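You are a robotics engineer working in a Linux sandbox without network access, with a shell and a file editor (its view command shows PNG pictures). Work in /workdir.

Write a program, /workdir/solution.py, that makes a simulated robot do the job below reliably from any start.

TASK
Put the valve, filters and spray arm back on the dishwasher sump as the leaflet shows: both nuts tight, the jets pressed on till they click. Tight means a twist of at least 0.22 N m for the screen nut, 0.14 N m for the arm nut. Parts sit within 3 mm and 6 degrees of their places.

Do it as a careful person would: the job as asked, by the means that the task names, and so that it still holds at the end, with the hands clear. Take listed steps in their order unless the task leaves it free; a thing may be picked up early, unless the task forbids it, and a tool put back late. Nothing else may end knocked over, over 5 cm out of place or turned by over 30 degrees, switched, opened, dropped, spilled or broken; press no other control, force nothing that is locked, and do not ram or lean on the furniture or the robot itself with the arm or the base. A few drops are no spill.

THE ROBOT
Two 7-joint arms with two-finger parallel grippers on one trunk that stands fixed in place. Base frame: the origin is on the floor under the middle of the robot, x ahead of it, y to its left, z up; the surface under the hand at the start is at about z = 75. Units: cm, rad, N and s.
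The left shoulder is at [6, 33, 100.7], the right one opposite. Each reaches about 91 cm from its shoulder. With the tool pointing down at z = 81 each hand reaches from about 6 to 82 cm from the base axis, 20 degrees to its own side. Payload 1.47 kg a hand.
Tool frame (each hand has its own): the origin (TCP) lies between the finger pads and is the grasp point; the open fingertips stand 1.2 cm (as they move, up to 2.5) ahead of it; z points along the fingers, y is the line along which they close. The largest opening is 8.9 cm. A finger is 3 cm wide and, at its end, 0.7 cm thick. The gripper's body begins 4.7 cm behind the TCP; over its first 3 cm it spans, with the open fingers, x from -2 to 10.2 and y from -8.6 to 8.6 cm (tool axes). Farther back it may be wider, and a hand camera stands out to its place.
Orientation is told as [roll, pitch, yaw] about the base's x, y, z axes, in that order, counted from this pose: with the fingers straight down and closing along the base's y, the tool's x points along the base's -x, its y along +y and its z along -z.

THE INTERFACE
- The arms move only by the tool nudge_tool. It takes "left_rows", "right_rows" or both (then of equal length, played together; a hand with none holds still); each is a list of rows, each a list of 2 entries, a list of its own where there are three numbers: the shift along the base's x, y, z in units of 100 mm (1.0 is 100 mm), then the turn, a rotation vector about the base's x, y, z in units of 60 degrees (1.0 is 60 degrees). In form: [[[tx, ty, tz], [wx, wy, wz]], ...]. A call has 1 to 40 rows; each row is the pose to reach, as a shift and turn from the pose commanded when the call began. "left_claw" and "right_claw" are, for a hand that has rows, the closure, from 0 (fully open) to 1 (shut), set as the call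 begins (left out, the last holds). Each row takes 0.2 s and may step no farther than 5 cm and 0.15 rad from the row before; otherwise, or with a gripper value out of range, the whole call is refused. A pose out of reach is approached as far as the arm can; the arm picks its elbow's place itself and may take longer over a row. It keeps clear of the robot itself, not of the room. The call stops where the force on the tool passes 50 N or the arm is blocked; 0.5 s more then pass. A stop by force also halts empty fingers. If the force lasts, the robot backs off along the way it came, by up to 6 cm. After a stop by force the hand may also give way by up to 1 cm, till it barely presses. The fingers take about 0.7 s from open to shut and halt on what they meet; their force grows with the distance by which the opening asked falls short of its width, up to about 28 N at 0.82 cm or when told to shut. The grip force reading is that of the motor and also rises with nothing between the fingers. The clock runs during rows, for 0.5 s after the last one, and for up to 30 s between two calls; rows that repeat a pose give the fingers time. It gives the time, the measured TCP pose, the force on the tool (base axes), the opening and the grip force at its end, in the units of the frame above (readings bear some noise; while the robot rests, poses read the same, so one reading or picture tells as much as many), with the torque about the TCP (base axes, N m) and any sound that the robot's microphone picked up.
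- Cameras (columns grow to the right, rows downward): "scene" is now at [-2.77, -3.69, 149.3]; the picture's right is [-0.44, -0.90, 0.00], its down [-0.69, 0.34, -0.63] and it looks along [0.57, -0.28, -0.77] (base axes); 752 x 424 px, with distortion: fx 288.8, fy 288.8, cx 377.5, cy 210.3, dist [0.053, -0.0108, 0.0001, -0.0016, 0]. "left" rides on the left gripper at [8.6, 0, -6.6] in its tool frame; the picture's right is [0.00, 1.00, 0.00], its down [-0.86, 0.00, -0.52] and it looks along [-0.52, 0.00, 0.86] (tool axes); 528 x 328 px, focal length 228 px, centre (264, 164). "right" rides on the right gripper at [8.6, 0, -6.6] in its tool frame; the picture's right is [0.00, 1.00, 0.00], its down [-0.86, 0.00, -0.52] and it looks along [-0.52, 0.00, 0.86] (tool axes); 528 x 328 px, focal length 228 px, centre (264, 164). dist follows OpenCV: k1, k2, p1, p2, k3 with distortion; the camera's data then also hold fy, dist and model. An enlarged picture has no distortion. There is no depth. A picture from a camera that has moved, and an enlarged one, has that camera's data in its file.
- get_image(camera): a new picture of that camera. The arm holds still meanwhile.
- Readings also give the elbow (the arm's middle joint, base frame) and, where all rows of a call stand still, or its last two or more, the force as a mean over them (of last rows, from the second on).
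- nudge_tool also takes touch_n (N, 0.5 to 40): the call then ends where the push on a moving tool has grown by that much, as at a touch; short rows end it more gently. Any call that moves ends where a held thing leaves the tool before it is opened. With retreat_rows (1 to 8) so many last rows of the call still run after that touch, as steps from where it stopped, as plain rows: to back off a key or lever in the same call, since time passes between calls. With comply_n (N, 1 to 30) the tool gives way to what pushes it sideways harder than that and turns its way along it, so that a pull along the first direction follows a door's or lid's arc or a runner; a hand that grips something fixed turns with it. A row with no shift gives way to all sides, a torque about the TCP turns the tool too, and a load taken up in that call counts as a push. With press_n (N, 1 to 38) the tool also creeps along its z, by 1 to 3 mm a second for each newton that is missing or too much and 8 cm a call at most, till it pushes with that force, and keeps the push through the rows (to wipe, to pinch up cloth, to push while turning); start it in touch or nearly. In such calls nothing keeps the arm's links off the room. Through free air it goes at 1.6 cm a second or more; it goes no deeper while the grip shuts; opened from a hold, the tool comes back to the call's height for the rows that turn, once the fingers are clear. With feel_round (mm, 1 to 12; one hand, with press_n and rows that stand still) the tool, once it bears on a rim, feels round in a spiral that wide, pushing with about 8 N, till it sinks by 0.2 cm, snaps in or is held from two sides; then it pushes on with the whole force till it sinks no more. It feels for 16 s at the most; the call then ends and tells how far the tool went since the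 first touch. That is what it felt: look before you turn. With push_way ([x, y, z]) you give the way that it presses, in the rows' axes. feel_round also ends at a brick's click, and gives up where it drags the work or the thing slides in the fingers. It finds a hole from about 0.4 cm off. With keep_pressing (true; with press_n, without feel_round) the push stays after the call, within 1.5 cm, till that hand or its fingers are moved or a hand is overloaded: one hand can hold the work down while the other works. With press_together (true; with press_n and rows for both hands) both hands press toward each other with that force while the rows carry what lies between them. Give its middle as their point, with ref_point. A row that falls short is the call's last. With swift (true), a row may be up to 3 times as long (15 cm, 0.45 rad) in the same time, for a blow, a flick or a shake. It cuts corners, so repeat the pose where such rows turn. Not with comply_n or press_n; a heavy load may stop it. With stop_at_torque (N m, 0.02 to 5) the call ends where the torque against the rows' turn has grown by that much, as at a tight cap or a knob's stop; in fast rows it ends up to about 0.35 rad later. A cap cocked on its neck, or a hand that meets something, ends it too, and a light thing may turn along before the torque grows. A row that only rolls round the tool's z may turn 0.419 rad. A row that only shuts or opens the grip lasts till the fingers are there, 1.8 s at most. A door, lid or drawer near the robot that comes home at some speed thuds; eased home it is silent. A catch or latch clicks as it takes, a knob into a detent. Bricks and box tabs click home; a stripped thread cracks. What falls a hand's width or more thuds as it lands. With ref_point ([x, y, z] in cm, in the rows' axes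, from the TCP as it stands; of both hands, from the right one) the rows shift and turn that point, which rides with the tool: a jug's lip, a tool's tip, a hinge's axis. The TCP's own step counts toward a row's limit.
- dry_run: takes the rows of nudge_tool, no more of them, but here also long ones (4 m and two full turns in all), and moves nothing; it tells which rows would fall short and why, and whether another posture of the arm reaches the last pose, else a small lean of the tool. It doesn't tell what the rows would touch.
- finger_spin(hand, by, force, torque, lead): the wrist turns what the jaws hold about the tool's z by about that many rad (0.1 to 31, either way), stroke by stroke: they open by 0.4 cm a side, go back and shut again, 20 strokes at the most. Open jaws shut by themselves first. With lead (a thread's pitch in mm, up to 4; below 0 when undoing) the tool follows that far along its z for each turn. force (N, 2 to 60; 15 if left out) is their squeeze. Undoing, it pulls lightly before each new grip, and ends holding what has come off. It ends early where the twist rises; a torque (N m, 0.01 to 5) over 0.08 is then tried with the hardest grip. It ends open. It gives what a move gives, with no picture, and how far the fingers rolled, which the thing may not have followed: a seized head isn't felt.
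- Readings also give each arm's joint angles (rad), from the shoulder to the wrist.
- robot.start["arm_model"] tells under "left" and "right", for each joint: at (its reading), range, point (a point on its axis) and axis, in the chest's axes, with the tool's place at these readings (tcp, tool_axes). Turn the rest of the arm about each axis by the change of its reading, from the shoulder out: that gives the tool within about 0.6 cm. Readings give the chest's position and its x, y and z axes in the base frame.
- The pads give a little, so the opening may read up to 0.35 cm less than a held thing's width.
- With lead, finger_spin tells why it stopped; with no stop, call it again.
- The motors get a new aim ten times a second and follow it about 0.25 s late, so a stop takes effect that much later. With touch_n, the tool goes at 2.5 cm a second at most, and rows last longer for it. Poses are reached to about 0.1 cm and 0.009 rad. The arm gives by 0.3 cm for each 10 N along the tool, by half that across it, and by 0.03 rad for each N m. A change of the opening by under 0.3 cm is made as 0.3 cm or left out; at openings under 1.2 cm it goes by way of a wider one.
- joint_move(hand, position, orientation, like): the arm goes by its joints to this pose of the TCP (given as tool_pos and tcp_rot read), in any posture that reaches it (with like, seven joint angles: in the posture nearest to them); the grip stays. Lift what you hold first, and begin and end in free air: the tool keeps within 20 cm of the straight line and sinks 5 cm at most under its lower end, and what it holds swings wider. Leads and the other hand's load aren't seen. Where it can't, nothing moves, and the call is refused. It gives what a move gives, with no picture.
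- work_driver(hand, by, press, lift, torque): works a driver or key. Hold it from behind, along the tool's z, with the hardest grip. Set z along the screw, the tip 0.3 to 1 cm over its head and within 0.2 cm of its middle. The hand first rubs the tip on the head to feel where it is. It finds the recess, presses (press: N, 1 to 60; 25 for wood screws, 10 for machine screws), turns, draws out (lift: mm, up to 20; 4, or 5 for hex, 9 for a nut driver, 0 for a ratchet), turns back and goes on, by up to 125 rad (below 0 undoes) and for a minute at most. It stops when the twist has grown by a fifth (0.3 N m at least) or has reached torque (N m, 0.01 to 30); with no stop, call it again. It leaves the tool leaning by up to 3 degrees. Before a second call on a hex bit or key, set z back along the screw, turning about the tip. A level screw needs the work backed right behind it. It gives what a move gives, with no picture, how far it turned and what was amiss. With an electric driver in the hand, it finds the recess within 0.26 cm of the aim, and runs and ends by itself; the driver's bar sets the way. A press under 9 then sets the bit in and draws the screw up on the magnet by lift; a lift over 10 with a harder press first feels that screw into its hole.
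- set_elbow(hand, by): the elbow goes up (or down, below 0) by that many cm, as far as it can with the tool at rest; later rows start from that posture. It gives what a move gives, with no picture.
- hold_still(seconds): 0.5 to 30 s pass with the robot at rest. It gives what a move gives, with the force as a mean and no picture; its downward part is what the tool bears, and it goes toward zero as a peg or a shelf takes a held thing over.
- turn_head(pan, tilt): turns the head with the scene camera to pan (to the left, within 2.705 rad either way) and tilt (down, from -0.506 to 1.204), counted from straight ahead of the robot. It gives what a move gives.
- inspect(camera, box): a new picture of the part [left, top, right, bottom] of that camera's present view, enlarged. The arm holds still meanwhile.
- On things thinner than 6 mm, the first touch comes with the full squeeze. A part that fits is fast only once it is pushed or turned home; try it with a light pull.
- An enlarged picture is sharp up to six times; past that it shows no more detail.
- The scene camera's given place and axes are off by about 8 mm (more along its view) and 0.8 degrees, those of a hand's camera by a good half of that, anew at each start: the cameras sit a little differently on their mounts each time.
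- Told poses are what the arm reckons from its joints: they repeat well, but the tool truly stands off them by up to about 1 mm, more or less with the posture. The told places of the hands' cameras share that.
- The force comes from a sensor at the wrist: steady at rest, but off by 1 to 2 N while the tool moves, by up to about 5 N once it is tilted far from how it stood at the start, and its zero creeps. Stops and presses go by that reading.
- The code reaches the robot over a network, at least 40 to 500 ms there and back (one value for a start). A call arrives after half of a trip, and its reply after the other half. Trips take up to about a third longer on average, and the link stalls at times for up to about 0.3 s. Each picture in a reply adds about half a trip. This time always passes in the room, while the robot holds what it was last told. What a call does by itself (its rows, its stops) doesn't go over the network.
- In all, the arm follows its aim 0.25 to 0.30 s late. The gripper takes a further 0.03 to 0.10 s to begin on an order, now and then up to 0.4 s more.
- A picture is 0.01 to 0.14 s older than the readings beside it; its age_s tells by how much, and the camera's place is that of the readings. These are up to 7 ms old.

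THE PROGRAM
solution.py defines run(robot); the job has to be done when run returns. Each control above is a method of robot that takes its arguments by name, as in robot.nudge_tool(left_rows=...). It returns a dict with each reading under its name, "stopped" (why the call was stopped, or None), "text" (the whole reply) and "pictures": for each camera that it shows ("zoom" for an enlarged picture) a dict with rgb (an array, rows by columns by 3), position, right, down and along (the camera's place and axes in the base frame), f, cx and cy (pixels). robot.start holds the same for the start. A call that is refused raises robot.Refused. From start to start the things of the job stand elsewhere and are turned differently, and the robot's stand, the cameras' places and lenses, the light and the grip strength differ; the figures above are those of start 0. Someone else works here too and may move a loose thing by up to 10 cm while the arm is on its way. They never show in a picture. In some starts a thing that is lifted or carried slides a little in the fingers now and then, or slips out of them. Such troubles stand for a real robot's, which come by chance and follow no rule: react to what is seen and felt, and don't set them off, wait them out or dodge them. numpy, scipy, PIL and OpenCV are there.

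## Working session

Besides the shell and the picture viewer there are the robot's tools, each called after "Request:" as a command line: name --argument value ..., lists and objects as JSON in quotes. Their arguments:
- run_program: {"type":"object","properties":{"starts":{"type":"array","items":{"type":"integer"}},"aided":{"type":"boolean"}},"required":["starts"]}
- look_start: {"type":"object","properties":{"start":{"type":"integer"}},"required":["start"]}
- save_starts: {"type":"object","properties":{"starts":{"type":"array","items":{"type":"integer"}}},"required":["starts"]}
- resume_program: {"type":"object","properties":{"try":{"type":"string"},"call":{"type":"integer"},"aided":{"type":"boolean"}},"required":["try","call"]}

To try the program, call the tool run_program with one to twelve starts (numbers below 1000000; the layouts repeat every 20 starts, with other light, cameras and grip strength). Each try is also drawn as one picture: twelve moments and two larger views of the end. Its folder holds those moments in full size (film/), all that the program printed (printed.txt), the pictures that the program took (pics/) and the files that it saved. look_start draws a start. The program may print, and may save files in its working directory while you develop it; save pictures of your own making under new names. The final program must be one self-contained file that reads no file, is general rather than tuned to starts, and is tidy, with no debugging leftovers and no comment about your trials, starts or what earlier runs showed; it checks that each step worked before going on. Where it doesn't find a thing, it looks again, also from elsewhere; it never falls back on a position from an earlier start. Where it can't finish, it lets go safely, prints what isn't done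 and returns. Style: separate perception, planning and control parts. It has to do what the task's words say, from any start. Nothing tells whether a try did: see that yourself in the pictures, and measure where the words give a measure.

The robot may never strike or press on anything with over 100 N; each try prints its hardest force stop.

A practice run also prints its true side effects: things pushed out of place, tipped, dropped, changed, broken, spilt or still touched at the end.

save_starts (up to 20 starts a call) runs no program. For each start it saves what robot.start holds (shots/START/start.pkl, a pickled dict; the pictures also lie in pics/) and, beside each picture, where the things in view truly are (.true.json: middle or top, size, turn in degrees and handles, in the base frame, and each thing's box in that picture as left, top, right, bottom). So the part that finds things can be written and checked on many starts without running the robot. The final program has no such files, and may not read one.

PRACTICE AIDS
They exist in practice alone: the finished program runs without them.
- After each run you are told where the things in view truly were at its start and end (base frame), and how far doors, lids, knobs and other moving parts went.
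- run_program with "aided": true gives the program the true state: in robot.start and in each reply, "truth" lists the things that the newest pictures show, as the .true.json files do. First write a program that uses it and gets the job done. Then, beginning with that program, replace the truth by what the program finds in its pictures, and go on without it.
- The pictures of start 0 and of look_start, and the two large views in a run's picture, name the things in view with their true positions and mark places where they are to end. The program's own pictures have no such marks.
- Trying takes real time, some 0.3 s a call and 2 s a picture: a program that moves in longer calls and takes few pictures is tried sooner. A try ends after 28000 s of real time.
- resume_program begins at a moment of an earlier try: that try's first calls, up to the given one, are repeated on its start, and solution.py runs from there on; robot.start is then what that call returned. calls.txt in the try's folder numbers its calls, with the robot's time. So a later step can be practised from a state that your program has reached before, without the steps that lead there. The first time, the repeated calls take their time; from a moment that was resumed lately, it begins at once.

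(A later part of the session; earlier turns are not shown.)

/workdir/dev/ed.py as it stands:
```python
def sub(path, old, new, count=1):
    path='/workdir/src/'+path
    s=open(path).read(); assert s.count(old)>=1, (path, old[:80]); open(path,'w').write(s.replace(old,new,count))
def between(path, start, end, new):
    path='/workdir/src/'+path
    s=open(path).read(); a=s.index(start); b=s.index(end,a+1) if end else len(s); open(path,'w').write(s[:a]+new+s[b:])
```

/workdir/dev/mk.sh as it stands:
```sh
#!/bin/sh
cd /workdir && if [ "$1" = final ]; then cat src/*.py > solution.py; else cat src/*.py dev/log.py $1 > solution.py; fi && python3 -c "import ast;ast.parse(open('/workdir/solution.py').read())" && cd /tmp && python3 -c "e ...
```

```bash
cd /workdir; cat src/40_control.py; sed -n 1,250p src/50_job.py
```

```text
# ======================================================================================
# Control: the hand, its camera and its guarded moves
# ======================================================================================

COMPLIANCE = 0.045   # cm that the arm gives sideways for each N


def told_pose(reply, side):
    return tool_at(reply[side + "_tool_pos"], reply[side + "_tcp_rot"])


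def between(start, goal, step):
    """Poses from the start to the goal, at most step cm and one row's turn apart."""
    shift, turn = goal[:3, 3] - start[:3, 3], turn_between(start, goal)
    count = max(1, int(np.ceil(max(length(shift) / step, length(turn) / 0.13))))
    return [shifted(turned(start, turn * k / count, start[:3, 3]), shift * k / count) for k in range(1, count + 1)]


def rows_from(start, poses):
    return [[((goal[:3, 3] - start[:3, 3]) / 10).tolist(), (turn_between(start, goal) / (60 * DEG)).tolist()]
            for goal in poses]


def park_left_arm(robot):
    start = told_pose(robot.hold_still(seconds=0.5), "left")
    raised = shifted(start, max(0.0, 112 - start[2, 3]) * UP)
    way = between(start, raised, 4) + between(raised, tool_pose((35, 28, 112), 0), 4)
    robot.nudge_tool(left_rows=rows_from(start, way))


class Hand:
    """The right hand. pose is where it was measured to be, aim where it was last told to be."""

    def __init__(self, robot):
        self.robot = robot
        self.arm = ArmModel(robot.start)
        self._read(robot.start)
        self.shut, self.rest_force = False, self.force
        camera = robot.start["pictures"]["right"]
        axes = np.column_stack([camera[axis] for axis in ("right", "down", "along")])
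        self.told_mount = self.mount = inverse(self.pose) @ pose(camera["position"], axes)

    def _read(self, reply, aim=None):
        self.reply = reply
        self.pose = told_pose(reply, "right")
        self.joints = np.array(reply["right_joint angles"])
        self.opening = reply["right_opening"]
        self.force = np.array(reply["right_ft_force"])
        arrived = aim is not None and not reply.get("stopped") and length(aim[:3, 3] - self.pose[:3, 3]) < 1.5
        self.aim = aim if arrived else self.pose
        return arrived

    def follow(self, poses, opening=None, **options):
        """Play the poses as rows; true if the hand got to the last one."""
        if opening is not None:
            self.shut = opening == 0
            options["right_claw"] = float(np.clip(1 - opening / FULL_OPENING, 0, 1))
        for first in range(0, len(poses), 40):
            part = poses[first:first + 40]
            if not self._read(self.robot.nudge_tool(right_rows=rows_from(self.aim, part), **options), part[-1]):
                return False
        return True

    def through(self, corners, step=3.5, **options):
        legs = zip([self.aim] + corners, corners)
        return self.follow([row for start, goal in legs for row in between(start, goal, step)], **options)

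    def shift(self, shift, step=2.0, **options):
        return self.through([shifted(self.aim, shift)], step, **options)

    def settle(self, goal):
        """Go to the goal nearby, in free air, and take out what the arm is then off by."""
        self.follow(between(self.aim, goal, 1.0) + [goal] * 2)
        self.aim = self.pose
        if length(goal[:3, 3] - self.pose[:3, 3]) > 0.04:
            self.follow(between(self.aim, goal, 1.0) + [goal])
        self.rest_force = self.force

    def rise_to(self, height, step=3.0):
        if self.pose[2, 3] < height:
            self.shift((height - self.aim[2, 3]) * UP, step)

    def sink(self, height, step=0.5, touch=5.0):
        """Lower the tool to that height, ending at a touch; gives how far above it the tool stays."""
        self.shift((height - self.pose[2, 3]) * UP, step, touch_n=touch)
        return self.pose[2, 3] - height

    def set_opening(self, opening):
        self.follow([self.aim] * 4, opening)

    def yield_sideways(self):
        """With the fingers shut on something fixed, move along their closing line till it no longer pushes."""
        for _ in range(3):
            push = (self.force - self.rest_force) @ self.pose[:3, 1]
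            if abs(push) < 0.5:
                break
            self.follow([shifted(self.aim, COMPLIANCE * push * self.pose[:3, 1])] * 2)

    def swing(self, goal):
        """Go to the goal by the joints, ending with the elbow up."""
        posture = self.arm.posture(goal)
        if posture is None:
            return False
        try:
            reply = self.robot.joint_move(hand="right", position=goal[:3, 3].tolist(),
                                          orientation=tool_angles(goal).tolist(), like=posture.tolist())
        except self.robot.Refused:
            return False
        return self._read(reply, goal)

    def press(self, push, height=TABLE):
        """Work down in short steps with that force at most, giving way sideways.

        True once the tool is at the height or something snaps home; false if it bears on something and stays there.
        """
        for _ in range(20):
            force = self.force - self.rest_force
            snapped = any(sound in self.reply["text"] for sound in ("heard: snap", "heard: click"))
            if snapped or self.pose[2, 3] < height + 0.1:
                return True
            if force[2] > 0.85 * push and length(force[:2]) < 0.5:
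                break
            step = np.array([*(COMPLIANCE * force[:2]), max(-0.2, COMPLIANCE * (force[2] - push))])
            self.follow([shifted(self.aim, step / 2)] + [shifted(self.aim, step)] * 2)
        return False

    def insert(self, height, push):
        """Lower the tool to that height, easing the held part past whatever it catches on; true if it got there."""
        for _ in range(4):
            if self.sink(height, step=0.15, touch=push) < 0.15:
                return True
            if not self.press(push, max(height, self.pose[2, 3] - 0.6)):
                break
        return self.pose[2, 3] < height + 0.3

    def screw(self, angle, twist):
        """Turn the nut between the fingers by up to that angle; true if the twist was reached."""
        self._read(self.robot.finger_spin(hand="right", by=angle, force=15, torque=twist, lead=np.copysign(2.0, angle)))
        return "rose to the torque" in str(self.reply["stopped"])

    def look(self, points=None, margin=0.5):
        """A picture from rest; given points, it is enlarged to show them with that many cm around them."""
        self._read(self.robot.hold_still(seconds=0.5), self.aim)
        if points is None:
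            reply = self.robot.get_image(camera="right")
        else:
            local = apply(inverse(self.pose @ self.mount), np.atleast_2d(points))
            depth = np.maximum(local[:, 2:], 2)
            pixels = PICTURE_SIZE / 2 + FOCAL * local[:, :2] / depth
            low = np.clip((pixels - FOCAL * margin / depth).min(0), 0, PICTURE_SIZE)
            high = np.clip((pixels + FOCAL * margin / depth).max(0), 0, PICTURE_SIZE)
            size = PICTURE_SIZE * np.clip(((high - low) / PICTURE_SIZE).max(), 1 / 6, 1)
            corner = np.clip((low + high - size) / 2, 0, PICTURE_SIZE - size)
            reply = self.robot.inspect(camera="right", box=np.r_[corner, corner + size].tolist())
        return View(reply["pictures"]["right" if points is None else "zoom"], self.pose, self.opening, self.mount)


# ======================================================================================
# The job
# ======================================================================================

@dataclass(frozen=True)
class Step:
    """A part, the thing that guides it, and the spot on that thing where it goes.

    mouth and seat are heights over the table: of the guide's top, and of the part's underside when it is home.
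    The part goes in with at most the push (N) and is let go `early` cm above its seat; a nut then gets the twist (N m).
    """
    name: str
    shape: Shape
    guide: Shape
    spot: tuple
    mouth: float
    seat: float
    early: float = 0.0
    push: float = 7.0
    twist: float = 0.0

    @property
    def rest_height(self):
        """Where the underside is after letting go: a nut stays on top of its thread."""
        return TABLE + self.seat + (self.early if self.twist else 0)


STEPS = [Step("valve", VALVE, SUMP, VALVE_HOLE, DECK, 3.6, early=1.55),
         Step("screen", SCREEN, SUMP, POST, POST_TOP, DECK, early=1.0, push=3.0),
         Step("screen nut", SCREEN_NUT, SUMP, POST, POST_TOP, 6.47, early=0.6, twist=0.3),
         Step("fine filter", FINE_FILTER, SCREEN, WELL, 6.45, 1.65, early=1.1),
         Step("coarse filter", COARSE_FILTER, FINE_FILTER, POST, 7.25, 2.25, early=0.2),
         Step("lower ring", RING, SUMP, POST, POST_TOP, 8.27, early=0.1, push=4.0),
         Step("spray arm", SPRAY_ARM, SUMP, POST, POST_TOP, 9.07, early=0.05),
         Step("upper ring", RING, SUMP, POST, POST_TOP, 10.7, early=0.1, push=4.0),
         Step("arm nut", ARM_NUT, SUMP, POST, POST_TOP, 11.7, early=0.6, twist=0.19),
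         Step("first jet", JET, SPRAY_ARM, (-PEG, 0.0), 11.37, 10.7, push=18.0),
         Step("second jet", JET, SPRAY_ARM, (PEG, 0.0), 11.37, 10.7, push=18.0)]
SEARCH_ORDER = [SCREEN, SPRAY_ARM, COARSE_FILTER, SCREEN_NUT, FINE_FILTER, RING, RING, VALVE, JET, JET, ARM_NUT]


def vantages(*rows):
    return [tool_pose(position, yaw * DEG, lean * DEG) for position, yaw, lean in rows]


SURVEYS = [vantages(((56, -32, 116), 270, 0), ((38, -44, 110), 180, 15), ((38, -18, 110), 180, 15),
                    ((58, -32, 110), 180, 20), ((78, -28, 106), 180, 35)),
           vantages(((76, -12, 104), 180, 30), ((54, -12, 106), 180, 15), ((30, -26, 106), 180, 15),
                    ((32, -56, 108), 180, 15), ((50, -40, 108), 180, 10), ((72, -38, 108), 180, 25))]
AROUND_SUMP = vantages(((-2, 0, 22), 180, 25), ((-2, 0, 21), 290, 0), ((-2, 0, 29), 180, 0),
                       ((-2, 0, 21), 70, 0), ((-2, 0, 18), 180, 0))
OVER_SUMP = tool_pose((0, 0, 21), np.pi, 10 * DEG)
FREE_AIR = TABLE + 24
HOVER = 4.5
AIM_OFFSETS = [(0, 0), (0, 0), (0.17, 0), (-0.17, 0), (0, 0.17), (0, -0.17), (0.3, 0), (-0.3, 0)]
# A jet goes onto its peg a little askew, or it would knock the loose spray arm aside: (toward the hub, up) in cm.
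JET_ENTRY = [(0.22, 0.2), (0.22, 0), (0.22, -0.2), (0.19, -0.4), (0.14, -0.6), (-0.1, -0.8)] + [(-0.12, -1.0)] * 3
TRIES = 8


class Setback(Exception):
    """Something didn't go as planned, and the step has to be tried again."""


class Job:
    """Takes the steps one by one and checks each.

    held is the part in the hand and grip its pose in the tool frame; lost tells where a missing part last was.
    """

    def __init__(self, robot):
        self.robot, self.hand, self.scene = robot, Hand(robot), Scene()
        self.planner = Planner(self.hand.arm, self.scene)
        self.held = self.grip = self.grasp = self.gauge = None
        self.seated, self.lost = {}, {}

    @property
    def sump(self):
        return self.scene.one(SUMP)

    # ---- moving ----

    def travel(self, goal, opening=None):
        hand = self.hand
        for _ in range(3):
            hand.aim = hand.pose
            corners = self.planner.route(hand.pose, goal, max(opening or 0, hand.opening), self.held, self.grip)
            arrived = hand.through(corners, opening=opening)
            self.check_hold()
            if arrived:
                return
            hand.rise_to(FREE_AIR)
            self.check_hold()
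            hand.swing(shifted(goal, max(0.0, FREE_AIR - goal[2, 3]) * UP))
            self.check_hold()
        raise Setback("the hand didn't get there")

    def check_hold(self):
        """Keeps the scene up with the held part, and notes if it has left the fingers."""
        if self.held is not None:
            self.scene.move(self.held, self.hand.pose @ self.grip)
            if self.hand.opening < 0.5 * self.grasp.width:
                part, self.held = self.held, None
                self.lose(part)
                raise Setback(f"the {part.shape.name} slipped out of the fingers")

    def reach_around(self, grasp):
        """Go down till the open fingers stand on both sides of a part."""
        hand = self.hand
        hand.settle(shifted(grasp.tool, (hand.pose[2, 3] - grasp.tool[2, 3]) * UP))
        if hand.sink(grasp.tool[2, 3]) > 0.3:
            raise Setback("something is in the way of the fingers")

    def close_on(self, grasp):
        self.hand.set_opening(0)
        if abs(self.hand.opening - grasp.width) > 0.35:
            raise Setback("the fingers didn't get hold")

    def centre_on(self, grasp):
        """Grip a nut on the post with the tool's axis right on the post's, feeling from two sides; gives the TCP."""
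        hand, tool = self.hand, grasp.tool
        for turn in -np.pi / 2, np.pi / 2:
            tool = turned(tool, UP * turn, tool[:3, 3])
            hand.through([shifted(tool, (hand.aim[2, 3] - tool[2, 3]) * UP)], opening=grasp.opening)
            self.reach_around(replace(grasp, tool=tool))
            self.close_on(grasp)
            hand.yield_sideways()
            tool = pose(hand.aim[:3, 3], tool[:3, :3])
            if turn < 0:
                hand.set_opening(grasp.opening)
        return np.r_[tool[:2, 3], grasp.tool[2, 3]]

    def release(self, grasp, rise=LOOK_HEIGHT):
        self.held = None
        self.hand.set_opening(grasp.opening)
        self.hand.shift(rise * UP, step=1.0)

    def let_go(self):
        """Put back or leave whatever is between the fingers, and take the hand up."""
        if self.held is not None:
            self.set_down(self.grasp.tool)
        elif self.hand.shut:
            self.hand.set_opening(self.hand.opening + 1.2)
        self.hand.rise_to(FREE_AIR, step=1.5)

    # ---- looking ----

    def observe(self, thing, play, margin=1.0, **frame):
        """The thing as a close picture from here shows it, within that play of where it should be."""
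        view = self.hand.look(apply(thing.pose, thing.shape.edges[:, :3]), margin)
        return recognise(thing, [view], play, self.scene.besides(thing), **frame)

    def survey(self, poses):
        views = []
        for goal in poses:
            if self.planner.reaches(goal):
                self.travel(goal, FULL_OPENING)
                views.append(self.hand.look())
        return views

    def prepare(self):
        """Find the leaflet and the sump, calibrate the camera on the sump, then find the parts."""
        park_left_arm(self.robot)
        self.hand.rise_to(SURVEYS[0][0][2, 3])
        self.hand.swing(SURVEYS[0][0])
        views = []
        for poses in SURVEYS:
            views += self.survey(poses)
            for shape in LEAFLET, SUMP:
                if not self.scene.one(shape) and (found := search(shape, views, self.scene.things)):
                    self.scene.add(found)
            if self.sump:
                self.calibrate_camera(views)
                return self.take_stock(views)
        raise Setback("the sump isn't to be seen")

    def take_stock(self, views):
        """Strike off the loose parts that the views show to be gone, and look for all that are missing but not lost."""
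        for part in self.scene.on_their_own():
            others = self.scene.besides(part)
            view = best_views(part, views, others)[0]
            in_sight = view.clear_share(part, others) > 0.7
            if in_sight and recognise(part, [view], [0.4, 0.4, 0, 0, 0, 0], others).quality < SEEN:
                self.scene.remove(part)
        for index, shape in enumerate(SEARCH_ORDER):
            if shape not in self.lost and self.scene.count(shape) < SEARCH_ORDER[:index + 1].count(shape):
                if found := search(shape, views, self.scene.things):
                    self.scene.add(found)

    def follow_sump(self, views):
        """See whether the sump still stands where it did; if not, find it again, with all that is on it."""
        sump, play = self.sump, [0.6, 0.6, 0, 0, 0, 0.04]
        if fit(sump, views[:1], play, self.scene.besides(sump)).quality < SEEN:
            if found := search(SUMP, views, self.scene.besides(sump, *self.scene.carriers)):
                self.scene.move(sump, level(*found.place[:2], sump.place[2], yaw_of(found.pose)))
        self.travel(sump.pose @ OVER_SUMP)
        found = fit(sump, [self.hand.look(apply(sump.pose, SUMP.edges[:, :3]))], play, self.scene.besides(sump))
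        change = length(found.place - sump.place) + 10 * length(turn_between(sump.pose, found.pose))
        if found.quality > CLEAR and change > 0.2:
            self.scene.move(sump, found.pose)

    def recover(self):
        """After a setback: empty the hand, and look at everything anew."""
        self.let_go()
        if self.sump:
            views = self.survey(SURVEYS[0])
            self.follow_sump(views)
            self.take_stock(views)

    def calibrate_camera(self, earlier_views):
        """Learn from pictures of the sump from several sides how the camera sits, and correct the views by it."""
        views, marks = [], apply(self.sump.pose, [(*WELL, DECK), (*POST, POST_TOP), (*VALVE_HOLE, DECK)])
        for goal in AROUND_SUMP:
            self.travel(self.sump.pose @ goal)
            views.append(self.hand.look(marks, 3))
        for play in [1.5, 1.5, 0.8, 0, 0, 0.05], [0.2, 0.2, 0.2, 0.01, 0.01, 0.01]:
            sightings = [(view, fit(self.sump, [view], play)) for view in views]
            self.hand.mount, self.sump.pose = calibrate(sightings, self.hand.told_mount)
            for view in views + earlier_views:
                view.camera = view.tool @ self.hand.mount
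        if min(sump.quality for _, sump in sightings) < SEEN:
            self.hand.mount = self.hand.told_mount
            self.scene.remove(self.sump)
            raise Setback("the pictures of the sump don't agree")

    def lose(self, part):
        self.lost[part.shape] = part.middle
        self.scene.remove(part)

    def locate(self, shape):
        """A loose part of that shape. One that is lost is looked for: first where it last was, then everywhere."""
        if shape not in self.lost and (part := self.scene.loose(shape)):
            return part
        rounds = [(poses, WORK_AREA) for poses in SURVEYS]
        if shape in self.lost:
            rounds.insert(0, (self.planner.overlooks(self.lost[shape]), square(self.lost[shape], 16)))
        floors = [TABLE, TABLE + DECK + 0.3 * (self.scene.one(SCREEN) in self.scene.carriers)]
        for poses, area in rounds:
            for guess in search_dropped(shape, self.survey(poses), self.scene.things, area, floors):
                if part := self.examine(guess, floors):
                    self.scene.add(part)
                    self.lost.pop(shape, None)
                    return part
        raise Setback(f"no {shape.name} is to be seen")

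    def examine(self, guess, floors):
        """The part near the guess, lying the way that explains the most edges of a close picture; or None."""
        others = self.scene.things
```

```bash
cd /workdir; sed -n 251,600p src/50_job.py
```

```text
        for goal in islice(self.planner.lookouts(guess), 2):
            self.travel(goal, FULL_OPENING)
            view = self.hand.look(apply(guess.pose, guess.shape.edges[:, :3]), 2.5)
            found = max(search_dropped(guess.shape, [view], others, square(guess.middle, 4), floors), default=None,
                        key=lambda part: (part.quality - SEEN) * len(view.visible_edges(part, others)))
            if found and found.quality > CLEAR:
                return found
        return None

    def measure_grip(self, view, at_rest=False):
        """Learn from the view how the part sits in the fingers; gives how far it has slid or swung.

        One picture tells the distance of a small part poorly. That is gauged while the part still rests where it was
        gripped, and later a slide is taken to be straight down or up unless the picture clearly says otherwise.
        """
        part, tool = self.held, view.tool
        axes = level(0, 0, 0, tool_angles(tool)[2])[:3, :3]
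        pads = apply(tool, (0, 0, fingertip(self.hand.opening) - 0.5))
        period = part.shape.period_at(part.pose)
        turn = period / 2 if period < 1 else 0.1 if at_rest else 0.03

        def refit(start, play=(0.4, 0.15, 0.4, 0, 0.04, turn)):
            return recognise(start, [view], play, self.scene.besides(part), axes=axes, pivot=pads)

        found = refit(part)
        for play in () if at_rest else ((0.3, 0, 1.5, 0, 0, turn), (0.2, 0, 0.3, 0, 0.6, 0)):
            rival = refit(part, play)
            if parting(rival, found) > 0.3 and (rival := refit(rival)).quality > found.quality + 0.02:
                found = rival
        if found.quality < SEEN:
            raise Setback(f"the {part.shape.name} isn't to be made out between the fingers")
        if part.shape.radius < 4:
            sight = (found.middle - view.eye) / length(found.middle - view.eye)
            drift = apply(found.pose @ inverse(part.pose), pads) - pads
            if at_rest:
                self.gauge = -drift[2] / sight[2]
            upright = -(drift @ axes[:, 0]) / (sight @ axes[:, 0])
            plausible = not at_rest and abs(upright - self.gauge) < 0.3
            found.pose = shifted(found.pose, sight * (upright if plausible else self.gauge))
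        slide = parting(found, part)
        self.grip = inverse(tool) @ found.pose
        self.scene.move(part, found.pose)
        return slide

    # ---- the stages of a step ----

    def choose_seat(self, step, part, tool, opening):
        """Where to let go of the part when the hand holds it as it would at that tool pose; or None."""
        grip = inverse(tool) @ part.pose
        x, y, _ = apply(self.scene.one(step.guide).pose, (*step.spot, 0))
        yaws = yaw_of(self.sump.pose) + (np.array([0, np.pi]) if step.shape.period == np.pi else ALL_ROUND)
        handy = 1.5 * np.pi if step.shape is JET else np.pi
        yaws = sorted(yaws, key=lambda yaw: abs(wrap(tool_angles(level(0, 0, 0, yaw) @ inverse(grip))[2] - handy)))
        heights = TABLE + step.seat + step.early + np.array([0] if step.shape is JET else [0, 0.15, 0.3])
        seats = (level(x, y, height, yaw) for yaw in yaws for height in heights)
        return self.planner.placing(part, grip, opening, seats, step.mouth + HOVER - step.seat)

    def fetch(self, step):
        """Pick up the step's part in a grip that will let the hand put it in its place."""
        part = self.locate_upright(step.shape)
        if part.shape in (SPRAY_ARM, JET) and not next(self.planner.grasps(part, leans=[0.0]), None):
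            (self.drag_aside if part.shape is SPRAY_ARM else self.carry_aside)(part)
            part = self.locate_upright(step.shape)
        for grasp in self.planner.grasps(part):
            if not part.shape.period:
                part.pose = level(*part.place, tool_angles(grasp.tool)[2])
            if self.choose_seat(step, part, grasp.tool, grasp.opening) is not None:
                return self.pick(part, grasp)
        self.lose(part)
        raise Setback(f"the hand has no room to grip the {step.shape.name}")

    def drag_aside(self, part):
        """Drag a long part over the table to where the fingers fit around its middle."""
        if plan := self.planner.making_room(part):
            grasp, shift = plan
            self.pick(part, grasp)
            self.hand.shift(shift, step=0.4, touch_n=8.0)
            self.check_hold()
            self.release(grasp)

    def carry_aside(self, part):
        """Carry a small part to a place with room all round it."""
        spots = [shifted(part.pose, spot - part.place) for spot in self.planner.free_spots(part)[:12]]
        for grasp in self.planner.grasps(part):
            spot = self.planner.placing(part, inverse(grasp.tool) @ part.pose, grasp.opening, spots, LOOK_HEIGHT)
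            if spot is not None:
                self.pick(part, grasp)
                return self.set_down(spot @ inverse(self.grip))

    def locate_upright(self, shape):
        """A loose part of that shape; one that has fallen over is turned and set down again till it stands."""
        for _ in range(TRIES):
            part = self.locate(shape)
            if tilt_of(part.pose) < 0.3:
                return part
            if not (plan := self.planner.righting(part)):
                self.lose(part)
                break
            grasp, seat = plan
            self.pick(part, grasp)
            self.set_down(seat @ inverse(self.grip))
        raise Setback(f"the {shape.name} can't be stood up")

    def set_down(self, tool):
        """Lower the held part till it stands, with the tool near that pose, and let go."""
        self.travel(shifted(tool, 2 * UP))
        self.hand.sink(tool[2, 3] - 0.5, step=0.15, touch=3.0)
        self.check_hold()
        self.lose(self.held)
        self.release(self.grasp)

    def pick(self, part, grasp):
        """Grip the part, after a look at it from above and another with the fingers around it."""
        self.travel(shifted(grasp.tool, LOOK_HEIGHT * UP), grasp.opening)
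        period = part.shape.period_at(part.pose)
        found = self.observe(part, [1, 1, 0, 0, 0, min(period / 2, 0.26)], margin=1.5)
        if found.quality > SEEN:
            change = found.pose @ inverse(part.pose) if period > 1 else pose(found.place - part.place)
            grasp = replace(grasp, tool=change @ grasp.tool)
            self.scene.move(part, found.pose)
            self.reach_around(grasp)
            found = self.observe(part, [0.3, 0.3, 0.15, 0, 0, 0])
        if found.quality < SEEN:
            self.lose(part)
            raise Setback(f"the {part.shape.name} isn't where it was")
        self.close_on(grasp)
        self.held, self.grasp, self.grip = part, grasp, inverse(self.hand.pose) @ part.pose
        self.measure_grip(self.hand.look(apply(part.pose, part.shape.edges[:, :3]), 1.5), at_rest=True)

    def sight(self, step, seat):
        """Measure the held part and its guide in one picture. Gives the seat as seen there, and the part's slide."""
        part, guide = self.held, self.scene.one(step.guide)
        mouth = np.r_[seat[:2, 3], TABLE + step.mouth]
        view = self.hand.look(np.vstack([apply(part.pose, part.shape.edges[:, :3]), mouth, mouth + (2, 0, 0)]), 1.2)
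        slide = self.measure_grip(view)
        swing = 0.1 if guide.shape is SPRAY_ARM else 0
        others = self.scene.besides(guide)
        seen = fit(guide, [view], [0.25, 0.25, 0, 0, 0, swing], others, pivot=guide.place)
        if seen.quality < SEEN / 2 and len(view.visible_edges(guide, others)) > 100:
            raise Setback(f"the {guide.shape.name} isn't where it was")
        if seen.quality > CLEAR:
            seat = level(*apply(seen.pose, (*step.spot, 0))[:2], seat[2, 3], yaw_of(seat))
        return seat, slide

    def hover(self, step, gap):
        """Hold the part level that far over the guide's mouth; gives the seat as seen from there."""
        for _ in range(3):
            seat = self.choose_seat(step, self.held, self.hand.pose, self.grasp.opening)
            if seat is None:
                break
            self.travel(level(*seat[:2, 3], TABLE + step.mouth + gap, yaw_of(seat)) @ inverse(self.grip))
            seat, slide = self.sight(step, seat)
            if slide < 0.3:
                return seat
        raise Setback(f"the {step.name} sits badly in the fingers")

    def put_in(self, step):
        """Lower the held part onto its post or into its hole, let go, and see that it is there."""
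        hand, part = self.hand, self.held
        seat, start = self.hover(step, HOVER), TABLE + step.mouth + 0.6
        for offset in AIM_OFFSETS:
            goal = shifted(seat, (*offset, 0)) @ inverse(self.grip)
            hand.settle(shifted(goal, (start - seat[2, 3]) * UP))
            entered = hand.insert(goal[2, 3], step.push)
            self.check_hold()
            if entered:
                self.release(self.grasp)
                return self.confirm(step, part, level(*seat[:2, 3], step.rest_height, yaw_of(part.pose)))
            hand.shift((hand.pose[2, 3] + 0.8 - hand.aim[2, 3]) * UP, step=0.3)
            self.check_hold()
            seat, slide = self.sight(step, seat)
            start = part.place[2]
            if slide > 0.3:
                seat, start = self.hover(step, HOVER), TABLE + step.mouth + 0.6
        raise Setback(f"the {step.name} doesn't go in")

    def confirm(self, step, part, expected):
        """See that the part sits as expected, and note it as seated."""
        self.scene.move(part, expected)
        play = [0.1, 0.1, step.early + 0.6, 0, 0, min(part.shape.period / 2, 0.26)]
        found = self.observe(part, play, pivot=part.place)
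        if found.quality < SEEN:
            self.lose(part)
            raise Setback(f"the {step.name} isn't on its seat")
        if found.place[2] - expected[2, 3] > 0.3:
            self.scene.move(part, found.pose)
            raise Setback(f"the {step.name} sits too high")
        self.scene.move(part, level(*expected[:3, 3], yaw_of(found.pose)))
        self.seated[step], self.scene.carriers[part] = part, self.scene.one(step.guide)

    def check_seat(self, step):
        """See whether the step's part, lost near its seat, has dropped onto it."""
        guide = self.scene.one(step.guide)
        spot = apply(guide.pose, (*step.spot, 0))[:2]
        if step.shape is JET or step.shape not in self.lost or length(self.lost[step.shape][:2] - spot) > 5:
            return
        part = Thing(step.shape, level(*spot, step.rest_height, yaw_of(guide.pose)))
        self.travel(next(self.planner.lookouts(part), self.sump.pose @ OVER_SUMP))
        found = self.observe(part, [0.1, 0.1, 0.2, 0, 0, part.shape.period / 2], pivot=part.place)
        if found.quality > CLEAR:
            self.scene.add(part)
            del self.lost[step.shape]
            self.confirm(step, part, level(*part.place, yaw_of(found.pose)))

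    def measure_turn(self, part, play):
        """Learn from a picture how a part on the post is turned against the sump; false if it doesn't show."""
        view = self.hand.look(apply(self.sump.pose, SUMP.edges[:, :3]))
        sump = fit(self.sump, [view], [0.2, 0.2, 0, 0, 0, 0.01], self.scene.besides(self.sump))
        found = fit(part, [view], [0.2, 0.2, 0, 0, 0, play], self.scene.besides(part), pivot=part.place)
        if min(found.quality, sump.quality) < SEEN:
            return False
        self.scene.move(part, level(*part.place, yaw_of(self.sump.pose) + yaw_of(found.pose) - yaw_of(sump.pose)))
        return True

    def turn_by(self, part, turn):
        start, shares = self.hand.aim, np.linspace(0, 1, 2 + int(abs(turn) / 0.06))[1:]
        self.hand.through([turned(start, UP * share * turn, part.place) for share in shares])
        self.scene.move(part, turned(part.pose, UP * turn_between(start, self.hand.pose)[2], part.place))

    def turn_to(self, part, angle, tolerance):
        """Turn a part on the post till it lies at that angle to the sump.

        The view from above decides. The view from the grip steers the last degrees, less what it has misjudged so far.
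        """
        def left():
            return wrap(yaw_of(self.sump.pose) + angle - yaw_of(part.pose))

        misjudged, judged = [], None
        for _ in range(TRIES):
            self.travel(self.sump.pose @ OVER_SUMP)
            if not self.measure_turn(part, 0.2) and not self.measure_turn(part, part.shape.period / 2):
                raise Setback(f"the {part.shape.name} isn't to be seen on the post")
            if abs(left()) < tolerance:
                return
            if judged is not None and abs(left() - judged) < 0.03:
                misjudged.append(left() - judged)
            lead, judged = sum(misjudged) / (len(misjudged) + 0.3), None
            plan = self.planner.turning(part, left())
            if plan is None:
                break
            grasp, turn = plan
            self.travel(shifted(grasp.tool, 3 * UP), grasp.opening)
            self.reach_around(grasp)
            self.close_on(grasp)
            if abs(turn) > 0.1:
                self.turn_by(part, turn)
            for _ in range(5 if abs(left()) < 0.1 else 0):
                if not self.measure_turn(part, 0.04):
                    break
                judged = left()
                if abs(judged + lead) < tolerance / 2:
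                    break
                self.turn_by(part, judged + lead)
                judged = -lead
            self.release(grasp, 3.0)
        raise Setback(f"the {part.shape.name} doesn't line up with the sump")

    def tighten(self, step):
        """Grip the nut squarely on the post and screw it down till the twist is reached."""
        hand, nut, hold = self.hand, self.seated[step], SPIN_HOLDS[step.shape]
        self.scene.move(nut, level(*nut.place[:2], TABLE + step.seat, yaw_of(nut.pose)))
        grasp = Grasp(pad_pose(hold, nut, np.pi, 0.0), hold.width, hold.width + 1.6)
        self.travel(shifted(grasp.tool, 4 * UP), grasp.opening)
        centre = self.centre_on(grasp)
        for _ in range(6):
            tight = hand.screw(2 * np.pi, step.twist)
            if tight or hand.opening < grasp.width:
                break
            hand.shift(centre - hand.aim[:3, 3])
        self.release(grasp)
        hand.rise_to(FREE_AIR)
        hand.swing(self.sump.pose @ OVER_SUMP)
        self.travel(shifted(grasp.tool, LOOK_HEIGHT * UP))
        found = self.observe(nut, [0.1, 0.1, 0.8, 0, 0, nut.shape.period / 2])
        self.scene.move(nut, level(*nut.place, yaw_of(found.pose)))
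        if not tight or found.quality < SEEN or found.place[2] - nut.place[2] > 0.2:
            raise Setback(f"the {step.name} isn't screwed home")

    def press_on(self, step):
        """Slip the held jet onto its peg and press till it snaps."""
        hand, jet, arm = self.hand, self.held, self.scene.one(SPRAY_ARM)
        for _ in range(4):
            seat = self.hover(step, 1.6)
            inward = (arm.place - seat[:3, 3]) * (1, 1, 0) / PEG
            on_peg = shifted(seat, (step.mouth - step.seat) * UP) @ inverse(self.grip)
            path = [shifted(on_peg, along * inward + up * UP) for along, up in JET_ENTRY]
            hand.settle(path[0])
            hand.follow(path[1:])
            self.check_hold()
            entered = on_peg[2, 3] - hand.pose[2, 3] > 0.78
            if entered and hand.press(step.push):
                hand.shift((hand.pose[2, 3] + 0.85 - hand.aim[2, 3]) * UP, step=0.2)
                self.release(self.grasp)
                return self.confirm(step, jet, seat)
            hand.shift((on_peg[2, 3] + 1.6 - hand.aim[2, 3]) * UP, step=0.3)
            if entered:
                break
        raise Setback(f"the {step.name} doesn't snap on")

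    def take(self, step):
        self.check_seat(step)
        if step not in self.seated:
            if step.shape is JET:
                self.turn_to(self.scene.one(SPRAY_ARM), 0 if step.spot[0] < 0 else np.pi, 3 * DEG)
            self.fetch(step)
            if step.shape is JET:
                self.press_on(step)
            else:
                self.put_in(step)
        part = self.seated[step]
        if step.shape is SCREEN:
            self.turn_to(part, 0, 0.4 * DEG)
        if step.shape is SPRAY_ARM:
            along_sump = yaw_of(self.sump.pose)
            part.pose = level(*part.place, along_sump + wrap(yaw_of(part.pose) - along_sump, np.pi))
        if step.twist:
            self.tighten(step)

    def finish(self):
        self.turn_to(self.scene.one(SPRAY_ARM), np.pi, 3 * DEG)

    def persist(self, name, action, *arguments):
        """Do the action, again after each setback; true once it has worked."""
        for attempt in range(TRIES):
            try:
                if attempt:
                    self.recover()
                action(*arguments)
                return True
            except (Setback, self.robot.Refused) as setback:
                print(f"{name}: {setback}")
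        return False


def run(robot):
    job = Job(robot)
    tasks = [("survey", job.prepare), *((step.name, job.take, step) for step in STEPS), ("last check", job.finish)]
    while tasks and job.persist(*tasks[0]):
        tasks.pop(0)
    job.persist("letting go", job.let_go)
    job.hand.rise_to(TABLE + 32)
    print("Not done: " + ", ".join(task[0] for task in tasks) if tasks else "Done.")
```

```bash
cd /workdir; python3 - <<'EOF'
exec(open('/workdir/dev/ed.py').read())
sub('50_job.py', """            except (Setback, self.robot.Refused) as setback:
                print(f"{name}: {setback}")""", """            except Exception as setback:   # a refused call or a failed fit must not leave the hand shut on a part
                print(f"{name}: {setback}")""")
EOF
cat dev/log.py | head -80; dev/mk.sh
```

```text
# ---------------- dev logging ----------------
import pickle, time, os, sys
np.set_printoptions(precision=2,suppress=True,linewidth=200)
_LOG=open('log.txt','w'); _TR=open('trace.txt','w'); _PI=open('pics.txt','w'); _S=dict(n=0,t=0,truth={},hand=None,job=None)
def _log(*a): print(f"[{_S['t']:.0f}]",*a,file=_LOG,flush=True)
def overlay(v,things,others=(),gamma=.7):
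    im=(255*(v.rgb/255)**gamma).astype(np.uint8).copy()
    for t in things:
        e=v.visible_edges(t,[o for o in list(others)+list(things) if o is not t])
        if not len(e): continue
        s=v.edge_support(e,t.pose[None],1.5)[0]
        for u,q in zip(v.project(apply(t.pose,e[:,:3])),s):
            cv2.circle(im,tuple(np.round(u*16).astype(int)),13,(0,255,255) if q>.4 else (255,0,255),-1,cv2.LINE_AA,4)
    return im
_fit=fit
def fit(thing,views,play,others=(),axes=None,pivot=None):
    f=_fit(thing,views,play,others,axes,pivot); f0=sys._getframe(1); who=f0.f_code.co_name
    if who=='recognise': who=f0.f_back.f_code.co_name.replace('refit','grip')
    if who=='observe': who=f0.f_back.f_back.f_code.co_name
    if who=='grip' and len(np.nonzero(play)[0])<4 and play[1]==0: return f
    if who not in('search','calibrate_camera','<listcomp>'):
        _S['n']+=1; os.makedirs('ov',exist_ok=True); cv2.imwrite(f"ov/{_S['n']:03d}.jpg",overlay(views[0],[f],others)[...,::-1])
        _log(f"  fit{_S['n']:03d} {who} {thing.shape.name} q {f.quality:.2f} d {f.place-thing.place} at {f.place} yaw {yaw_of(f.pose)/DEG:.1f} tilt {tilt_of(f.pose)/DEG:.1f}")
    return f
_cal=calibrate
def calibrate(*a):
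    m,p=_cal(*a); pickle.dump((m,p),open('cal.pkl','wb')); d=inverse(a[1])@m; _log('  calibrated',d[:3,3],turn_between(np.eye(4),d)/DEG,p[:3,3]); return m,p
_search=search
def search(shape,*a,**k):
    f=_search(shape,*a,**k); _log('  search',shape.name,None if f is None else f'{f.quality:.2f} {f.place} tilt {tilt_of(f.pose)/DEG:.0f}'); return f
_rd=Hand._read
def _read(self,reply,aim=None):
    ok=_rd(self,reply,aim); _S['t']=reply['time_s']
    if aim is not None: print(f"{_S['t']:.1f}",sys._getframe(2).f_code.co_name,int(ok),*np.r_[aim[:3,3],self.pose[:3,3]-aim[:3,3],turn_between(aim,self.pose)/DEG,self.force,self.opening].round(3),file=_TR,flush=True)
    extra=[l.replace('the force on the tool changed by as much as was asked','TOUCH').split('; the commanded')[0][:150] for l in reply['text'].split('\n') if not l.startswith(('held still','left','right','chest','head','time_s','stops so far')) and l]
    if extra or (aim is not None and not ok): _log('    ',sys._getframe(2).f_code.co_name,self.pose[:3,3],'F',self.force,'w',self.opening,extra)
    return ok
Hand._read=_read
def _wrap(cls,name):
    f=getattr(cls,name)
    def g(self,*a,**k):
        h=self if cls is Hand else self.hand
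        if cls is not Hand and name!='close_on': _log(name,*[getattr(x,'name',None) or x.shape.name for x in a if isinstance(x,(Step,Thing,Shape))])
        try: r=f(self,*a,**k)
        except Setback as e:
            if name in('take','prepare','finish','recover'): _log('!! SETBACK',e)
            raise
        if name=='close_on' or cls is Hand and not(name=='sink' and abs(r)<.15): _log('    ',name,'->',r if not isinstance(r,float) else round(r,2),h.pose[:3,3],(tool_angles(h.pose)/DEG).round(),'F',h.force,'w',h.opening)
        return r
    setattr(cls,name,g)
for _n in 'prepare recover take finish pick close_on put_in press_on turn_to tighten set_down check_seat examine drag_aside carry_aside'.split():
    if hasattr(Job,_n): _wrap(Job,_n)
for _n in 'sink press swing yield_sideways'.split(): _wrap(Hand,_n)
class _Spy:
    def __init__(s,r): s._r=r; s.start=r.start; s.Refused=r.Refused
    def __getattr__(s,n):
        def g(**k):
            o=getattr(s._r,n)(**k); held=_S['job'].held if _S['job'] else None
            if n in('inspect','get_image'):
                p=o['pictures']['zoom' if n=='inspect' else 'right']; h=_S['job'].hand; T=h.pose
                C=pose(p['position'],np.column_stack([p[a] for a in ('right','down','along')])); M=T@h.told_mount
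                print(_S['t'],*np.r_[T[:3,3],tool_angles(T),h.opening,C[:3,3]-M[:3,3],turn_between(M,C)/DEG].round(4),file=_PI,flush=True)
            for t in o.get('truth') or []:
                c=np.array(t['centre']); known=_S['truth'].setdefault(t['name'],[])
                if not any(length(c-x)<.25 for x in known):
                    if known and _S['t']>60: _log('        truth',t['name'],c,t['yaw'],t['tilt'])
                    known.append(c)
            return o
        return g
_init=Job.__init__
def _i(self,robot): _init(self,robot); _S['job']=self
Job.__init__=_i
_run=run
def run(robot):
    try: _run(_Spy(robot))
    finally:
        _log('end'); os.system('true')
ok
```

Request:
run_program --starts '[46]' --aided true

```text
start 46: the program ran to its end; ended at 1092 s after 452 calls; force stops 0; side effects: none; picture: runs/039_start46/film.png
truly, at the start (base frame, cm): check valve middle [34.9, -13.6, 76.3], turned 28.0 degrees; filter screen middle [92.9, -32.8, 75.9], turned -79.0 degrees; fine filter middle [49.1, -34.2, 77.8], turned -172.0 degrees; coarse filter middle [34.0, -41.8, 78.0], turned 157.0 degrees; thrust ring middle [50.1, -27.4, 75.4], turned -1.0 degrees; spray arm middle [65.2, -11.9, 76.1], turned 180.0 degrees; thrust ring middle [32.9, -26.0, 75.4], turned -49.0 degrees; screen nut middle [43.4, -25.4, 75.9], turned 26.0 degrees; arm nut middle [45.1, -17.6, 76.0], turned 115.0 degrees; spray jet middle [83.1, -7.4, 75.7], turned -163.0 degrees; spray jet middle [45.7, -48.7, 75.7], turned 111.0 degrees; dishwasher sump middle [67.0, -27.2, 81.4], turned -180.0 degrees
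truly, at the end (base frame, cm): filter screen middle [67.1, -25.0, 82.1], turned -180.0 degrees; fine filter middle [60.8, -25.1, 79.4], turned -170.0 degrees; coarse filter middle [60.8, -25.0, 80.2], turned -180.0 degrees; thrust ring middle [69.5, -25.0, 86.1], turned -32.0 degrees; spray arm middle [69.5, -25.0, 85.2], turned 2.0 degrees; screen nut middle [69.5, -25.0, 82.4], turned 24.0 degrees; arm nut middle [69.5, -25.0, 87.7], turned 109.0 degrees; spray jet middle [56.7, -25.3, 86.4], turned -134.0 degrees; spray jet middle [82.3, -24.6, 86.5], turned -84.0 degrees; dishwasher sump middle [67.0, -27.2, 81.4], turned 180.0 degrees; dishwasher leaflet middle [70.1, -58.5, 88.3], turned -177.0 degrees
coarse filter: the coarse filter isn't where it was
Done.
```

```bash
cd /workdir; grep -n -B12 -A30 "SETBACK" runs/039_start46/log.txt | cut -c1-200 | head -90; grep -n -A14 "take lower ring" runs/039_start46/log.txt | cut -c1-200
```

```text
95-[436]   fit030 grip fine filter q 0.64 d [-0.05  0.01 -0.07] at [ 60.74 -25.08  85.87] yaw -180.0 tilt 0.1
96-[436]   fit031 sight screen q 0.64 d [ 0.11 -0.08  0.  ] at [ 69.65 -25.12  81.15] yaw 0.1 tilt 0.0
97-[436]         truth fine filter [ 60.8 -25.1  84.8] -172.0 0
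98-[441]         truth fine filter [ 60.8 -25.1  80.6] -172.0 0
99-[447]         truth fine filter [ 60.8 -25.1  79.4] -170.0 0
100-[452]   fit032 confirm fine filter q 0.61 d [-0.02  0.02 -0.07] at [ 60.87 -25.12  76.58] yaw -180.0 tilt 0.0
101-[452] take coarse filter
102-[452] check_seat coarse filter
103-[452] pick coarse filter
104-[459]   fit033 pick coarse filter q 0.69 d [0.04 0.09 0.  ] at [ 34.03 -41.87  75.  ] yaw -23.8 tilt 0.0
105-[461]         truth coarse filter [ 31.1 -36.9  78. ] 157.0 0
106-[466]   fit034 pick coarse filter q 0.07 d [ 0.24  0.31 -0.07] at [ 34.27 -41.56  74.93] yaw -23.8 tilt 0.0
107:[466] !! SETBACK the coarse filter isn't where it was
108-[466] recover
109-[498]   fit035 follow_sump sump q 0.71 d [ 0.03 -0.16  0.  ] at [ 69.57 -25.2   74.97] yaw 0.3 tilt 0.0
110-[502]   fit036 follow_sump sump q 0.67 d [ 0.04 -0.02  0.  ] at [ 69.58 -25.06  74.97] yaw -0.2 tilt 0.0
111-[502]   fit037 take_stock spray arm q 0.39 d [0.01 0.   0.  ] at [ 65.23 -12.06  75.  ] yaw 179.7 tilt 0.0
112-[502]   fit038 take_stock ring q 0.74 d [ 0.01 -0.05  0.  ] at [ 32.89 -26.09  75.  ] yaw 0.0 tilt 0.0
113-[502]   fit039 take_stock ring q 0.75 d [ 0.02 -0.05  0.  ] at [ 50.17 -27.57  75.  ] yaw 0.0 tilt 0.0
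114-[502]   fit040 take_stock jet q 0.50 d [-0.01  0.02  0.  ] at [ 45.61 -48.82  75.  ] yaw 0.0 tilt 0.0
115-[502]   fit041 take_stock jet q 0.45 d [ 0.07 -0.04  0.  ] at [83.2  -7.51 75.  ] yaw 0.0 tilt 0.0
116-[502]   fit042 take_stock arm nut q 0.65 d [ 0.02 -0.09  0.  ] at [ 45.12 -17.7   75.  ] yaw 2.8 tilt 0.0
117-[502] take coarse filter
118-[502] check_seat coarse filter
119-[515]   search coarse filter 0.47 [ 31.15 -36.94  75.  ] tilt 0
120-[515] examine coarse filter
121-[524]   search coarse filter 0.65 [ 31.13 -36.91  75.  ] tilt 0
122-[524]   search coarse filter None
123-[524]   search coarse filter None
124-[524]   search coarse filter None
125-[524]   search coarse filter None
126-[524]   search coarse filter None
127-[524]   search coarse filter None
128-[524]   search coarse filter None
129-[524] pick coarse filter
130-[534]   fit043 pick coarse filter q 0.69 d [-0.01 -0.03  0.  ] at [ 31.12 -36.94  75.  ] yaw 156.0 tilt 0.0
131-[542]   fit044 pick coarse filter q 0.63 d [-0.01  0.03 -0.06] at [ 31.11 -36.9   74.94] yaw 156.0 tilt 0.0
132-[544]      close_on -> None [ 31.12 -36.86  82.42] [  0.  -0. 156.] F [ 0.2 -0.1  0.6] w 0.8
133-[546]   fit045 grip coarse filter q 0.63 d [-0.01  0.08 -0.06] at [ 31.11 -36.85  74.94] yaw 154.6 tilt 0.4
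134-[546] put_in coarse filter
135-[546]         truth coarse filter [ 60.9 -25.1  89.7] -179.0 0
136-[552]   fit046 grip coarse filter q 0.64 d [-0.04  0.01 -0.03] at [ 60.87 -25.16  86.7 ] yaw -179.2 tilt 0.3
137-[552]   fit047 sight fine filter q 0.69 d [-0.03  0.02  0.  ] at [ 60.86 -25.11  76.65] yaw -180.0 tilt 0.0
141:[570] take lower ring
142-[570] check_seat lower ring
143-[570] pick ring
144-[576]   fit049 pick ring q 0.79 d [0.06 0.05 0.  ] at [ 32.95 -25.99  75.  ] yaw 180.0 tilt 0.0
145-[583]   fit050 pick ring q 0.77 d [-0.02  0.03 -0.03] at [ 32.92 -25.96  74.97] yaw 180.0 tilt 0.0
146-[585]      close_on -> None [ 32.98 -26.01  77.62] [ -0.   0. 180.] F [0.2 0.  0.7] w 3.52
147-[586]   fit051 grip ring q 0.72 d [-0.04  0.01 -0.05] at [ 32.9  -25.98  74.95] yaw -180.0 tilt 0.4
148-[586] put_in lower ring
149-[586]         truth thrust ring [ 69.5 -25.   92.6] -49.0 0
150-[593]   fit052 grip ring q 0.67 d [-0.09 -0.   -0.05] at [ 69.44 -25.05  92.15] yaw 180.0 tilt 0.5
151-[593]   fit053 sight sump q 0.52 d [ 0.04 -0.02  0.  ] at [ 69.57 -25.06  74.97] yaw -0.0 tilt 0.0
152-[593]         truth thrust ring [ 69.5 -25.1  88.7] -49.0 1
153-[597]         truth thrust ring [ 69.5 -25.   83.7] -48.0 1
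154-[610]   fit054 confirm ring q 0.69 d [-0.01  0.01 -0.03] at [ 69.56 -25.05  83.24] yaw -180.0 tilt 0.0
155-[610] take spray arm
```

View /workdir/runs/039_start46/film.png

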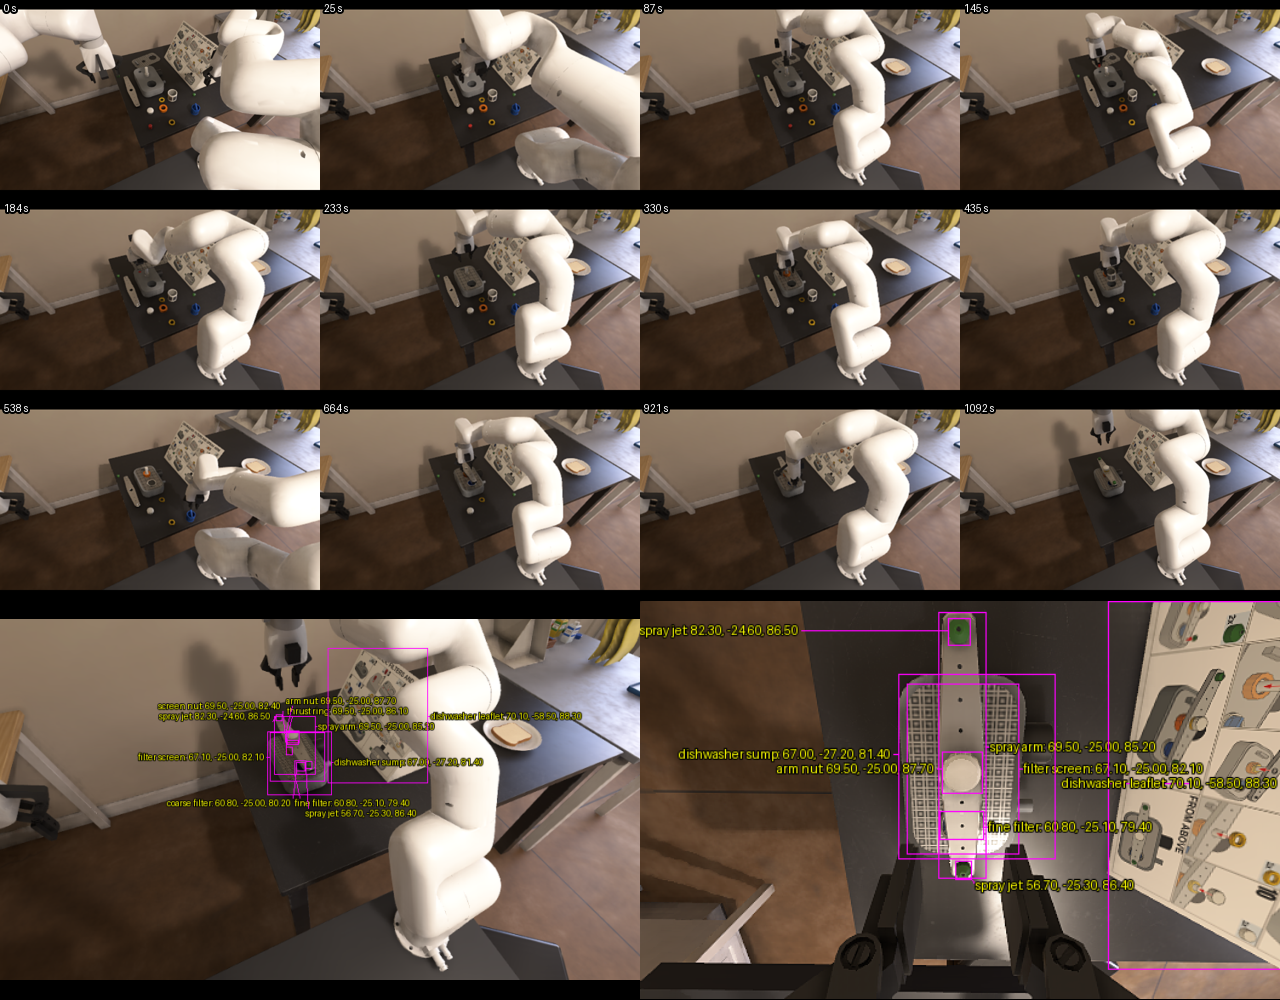

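```bash
cd /workdir; cp -r src src_039; dev/mk.sh final; wc solution.py; grep -n "open(\|truth\|pickle\|print(\|imwrite\|TODO\|start [0-9]" solution.py; awk 'length>120' solution.py | wc -l; python3 -m pyflakes solution.py 2>&1 | head; md5sum solution.py
```

```text
ok
 1726 10224 85394 solution.py
1715:                print(f"{name}: {setback}")
1726:    print("Not done: " + ", ".join(task[0] for task in tasks) if tasks else "Done.")
0
python3.13: No module named pyflakes
bec09400ae4751c9a42cf6c6f9f9c4a8  solution.py
```

Request:
run_program --starts '[100]'

```text
start 100: the program ran to its end; ended at 999 s after 451 calls; force stops 0; side effects: none; picture: runs/040_start100/film.png
truly, at the start (base frame, cm): check valve middle [48.3, -29.0, 76.3], turned 135.0 degrees; filter screen middle [94.4, -35.2, 75.9], turned -24.0 degrees; fine filter middle [45.3, -44.7, 77.8], turned -165.0 degrees; coarse filter middle [31.4, -31.6, 78.0], turned -145.0 degrees; thrust ring middle [34.0, -45.8, 75.4], turned -93.0 degrees; spray arm middle [59.7, -20.3, 76.1], turned -178.0 degrees; thrust ring middle [40.1, -20.0, 75.4], turned -177.0 degrees; screen nut middle [39.9, -27.4, 75.9], turned -119.0 degrees; arm nut middle [42.2, -35.6, 76.0], turned 104.0 degrees; spray jet middle [63.8, -49.5, 75.7], turned 20.0 degrees; spray jet middle [32.3, -50.5, 75.7], turned -150.0 degrees; dishwasher leaflet middle [58.9, -65.2, 88.3], turned 179.0 degrees; dishwasher sump middle [67.0, -37.2, 81.4], turned -180.0 degrees
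truly, at the end (base frame, cm): check valve middle [75.0, -31.8, 79.9], turned 139.0 degrees; filter screen middle [67.0, -34.9, 82.1], turned 180.0 degrees; fine filter middle [60.9, -35.0, 79.4], turned -166.0 degrees; coarse filter middle [60.9, -34.9, 80.2], turned 179.0 degrees; spray arm middle [69.4, -35.0, 85.2], turned 0.0 degrees; thrust ring middle [69.5, -35.0, 86.1], turned 2.0 degrees; screen nut middle [69.5, -35.0, 82.4], turned -123.0 degrees; arm nut middle [69.5, -35.0, 87.7], turned 142.0 degrees; spray jet middle [82.2, -35.0, 86.5], turned -71.0 degrees; spray jet middle [56.6, -34.9, 86.5], turned -60.0 degrees; dishwasher sump middle [67.0, -37.1, 81.4], turned 180.0 degrees; dishwasher leaflet middle [58.9, -65.2, 88.3], turned 179.0 degrees
upper ring: the ring isn't where it was
Done.
```

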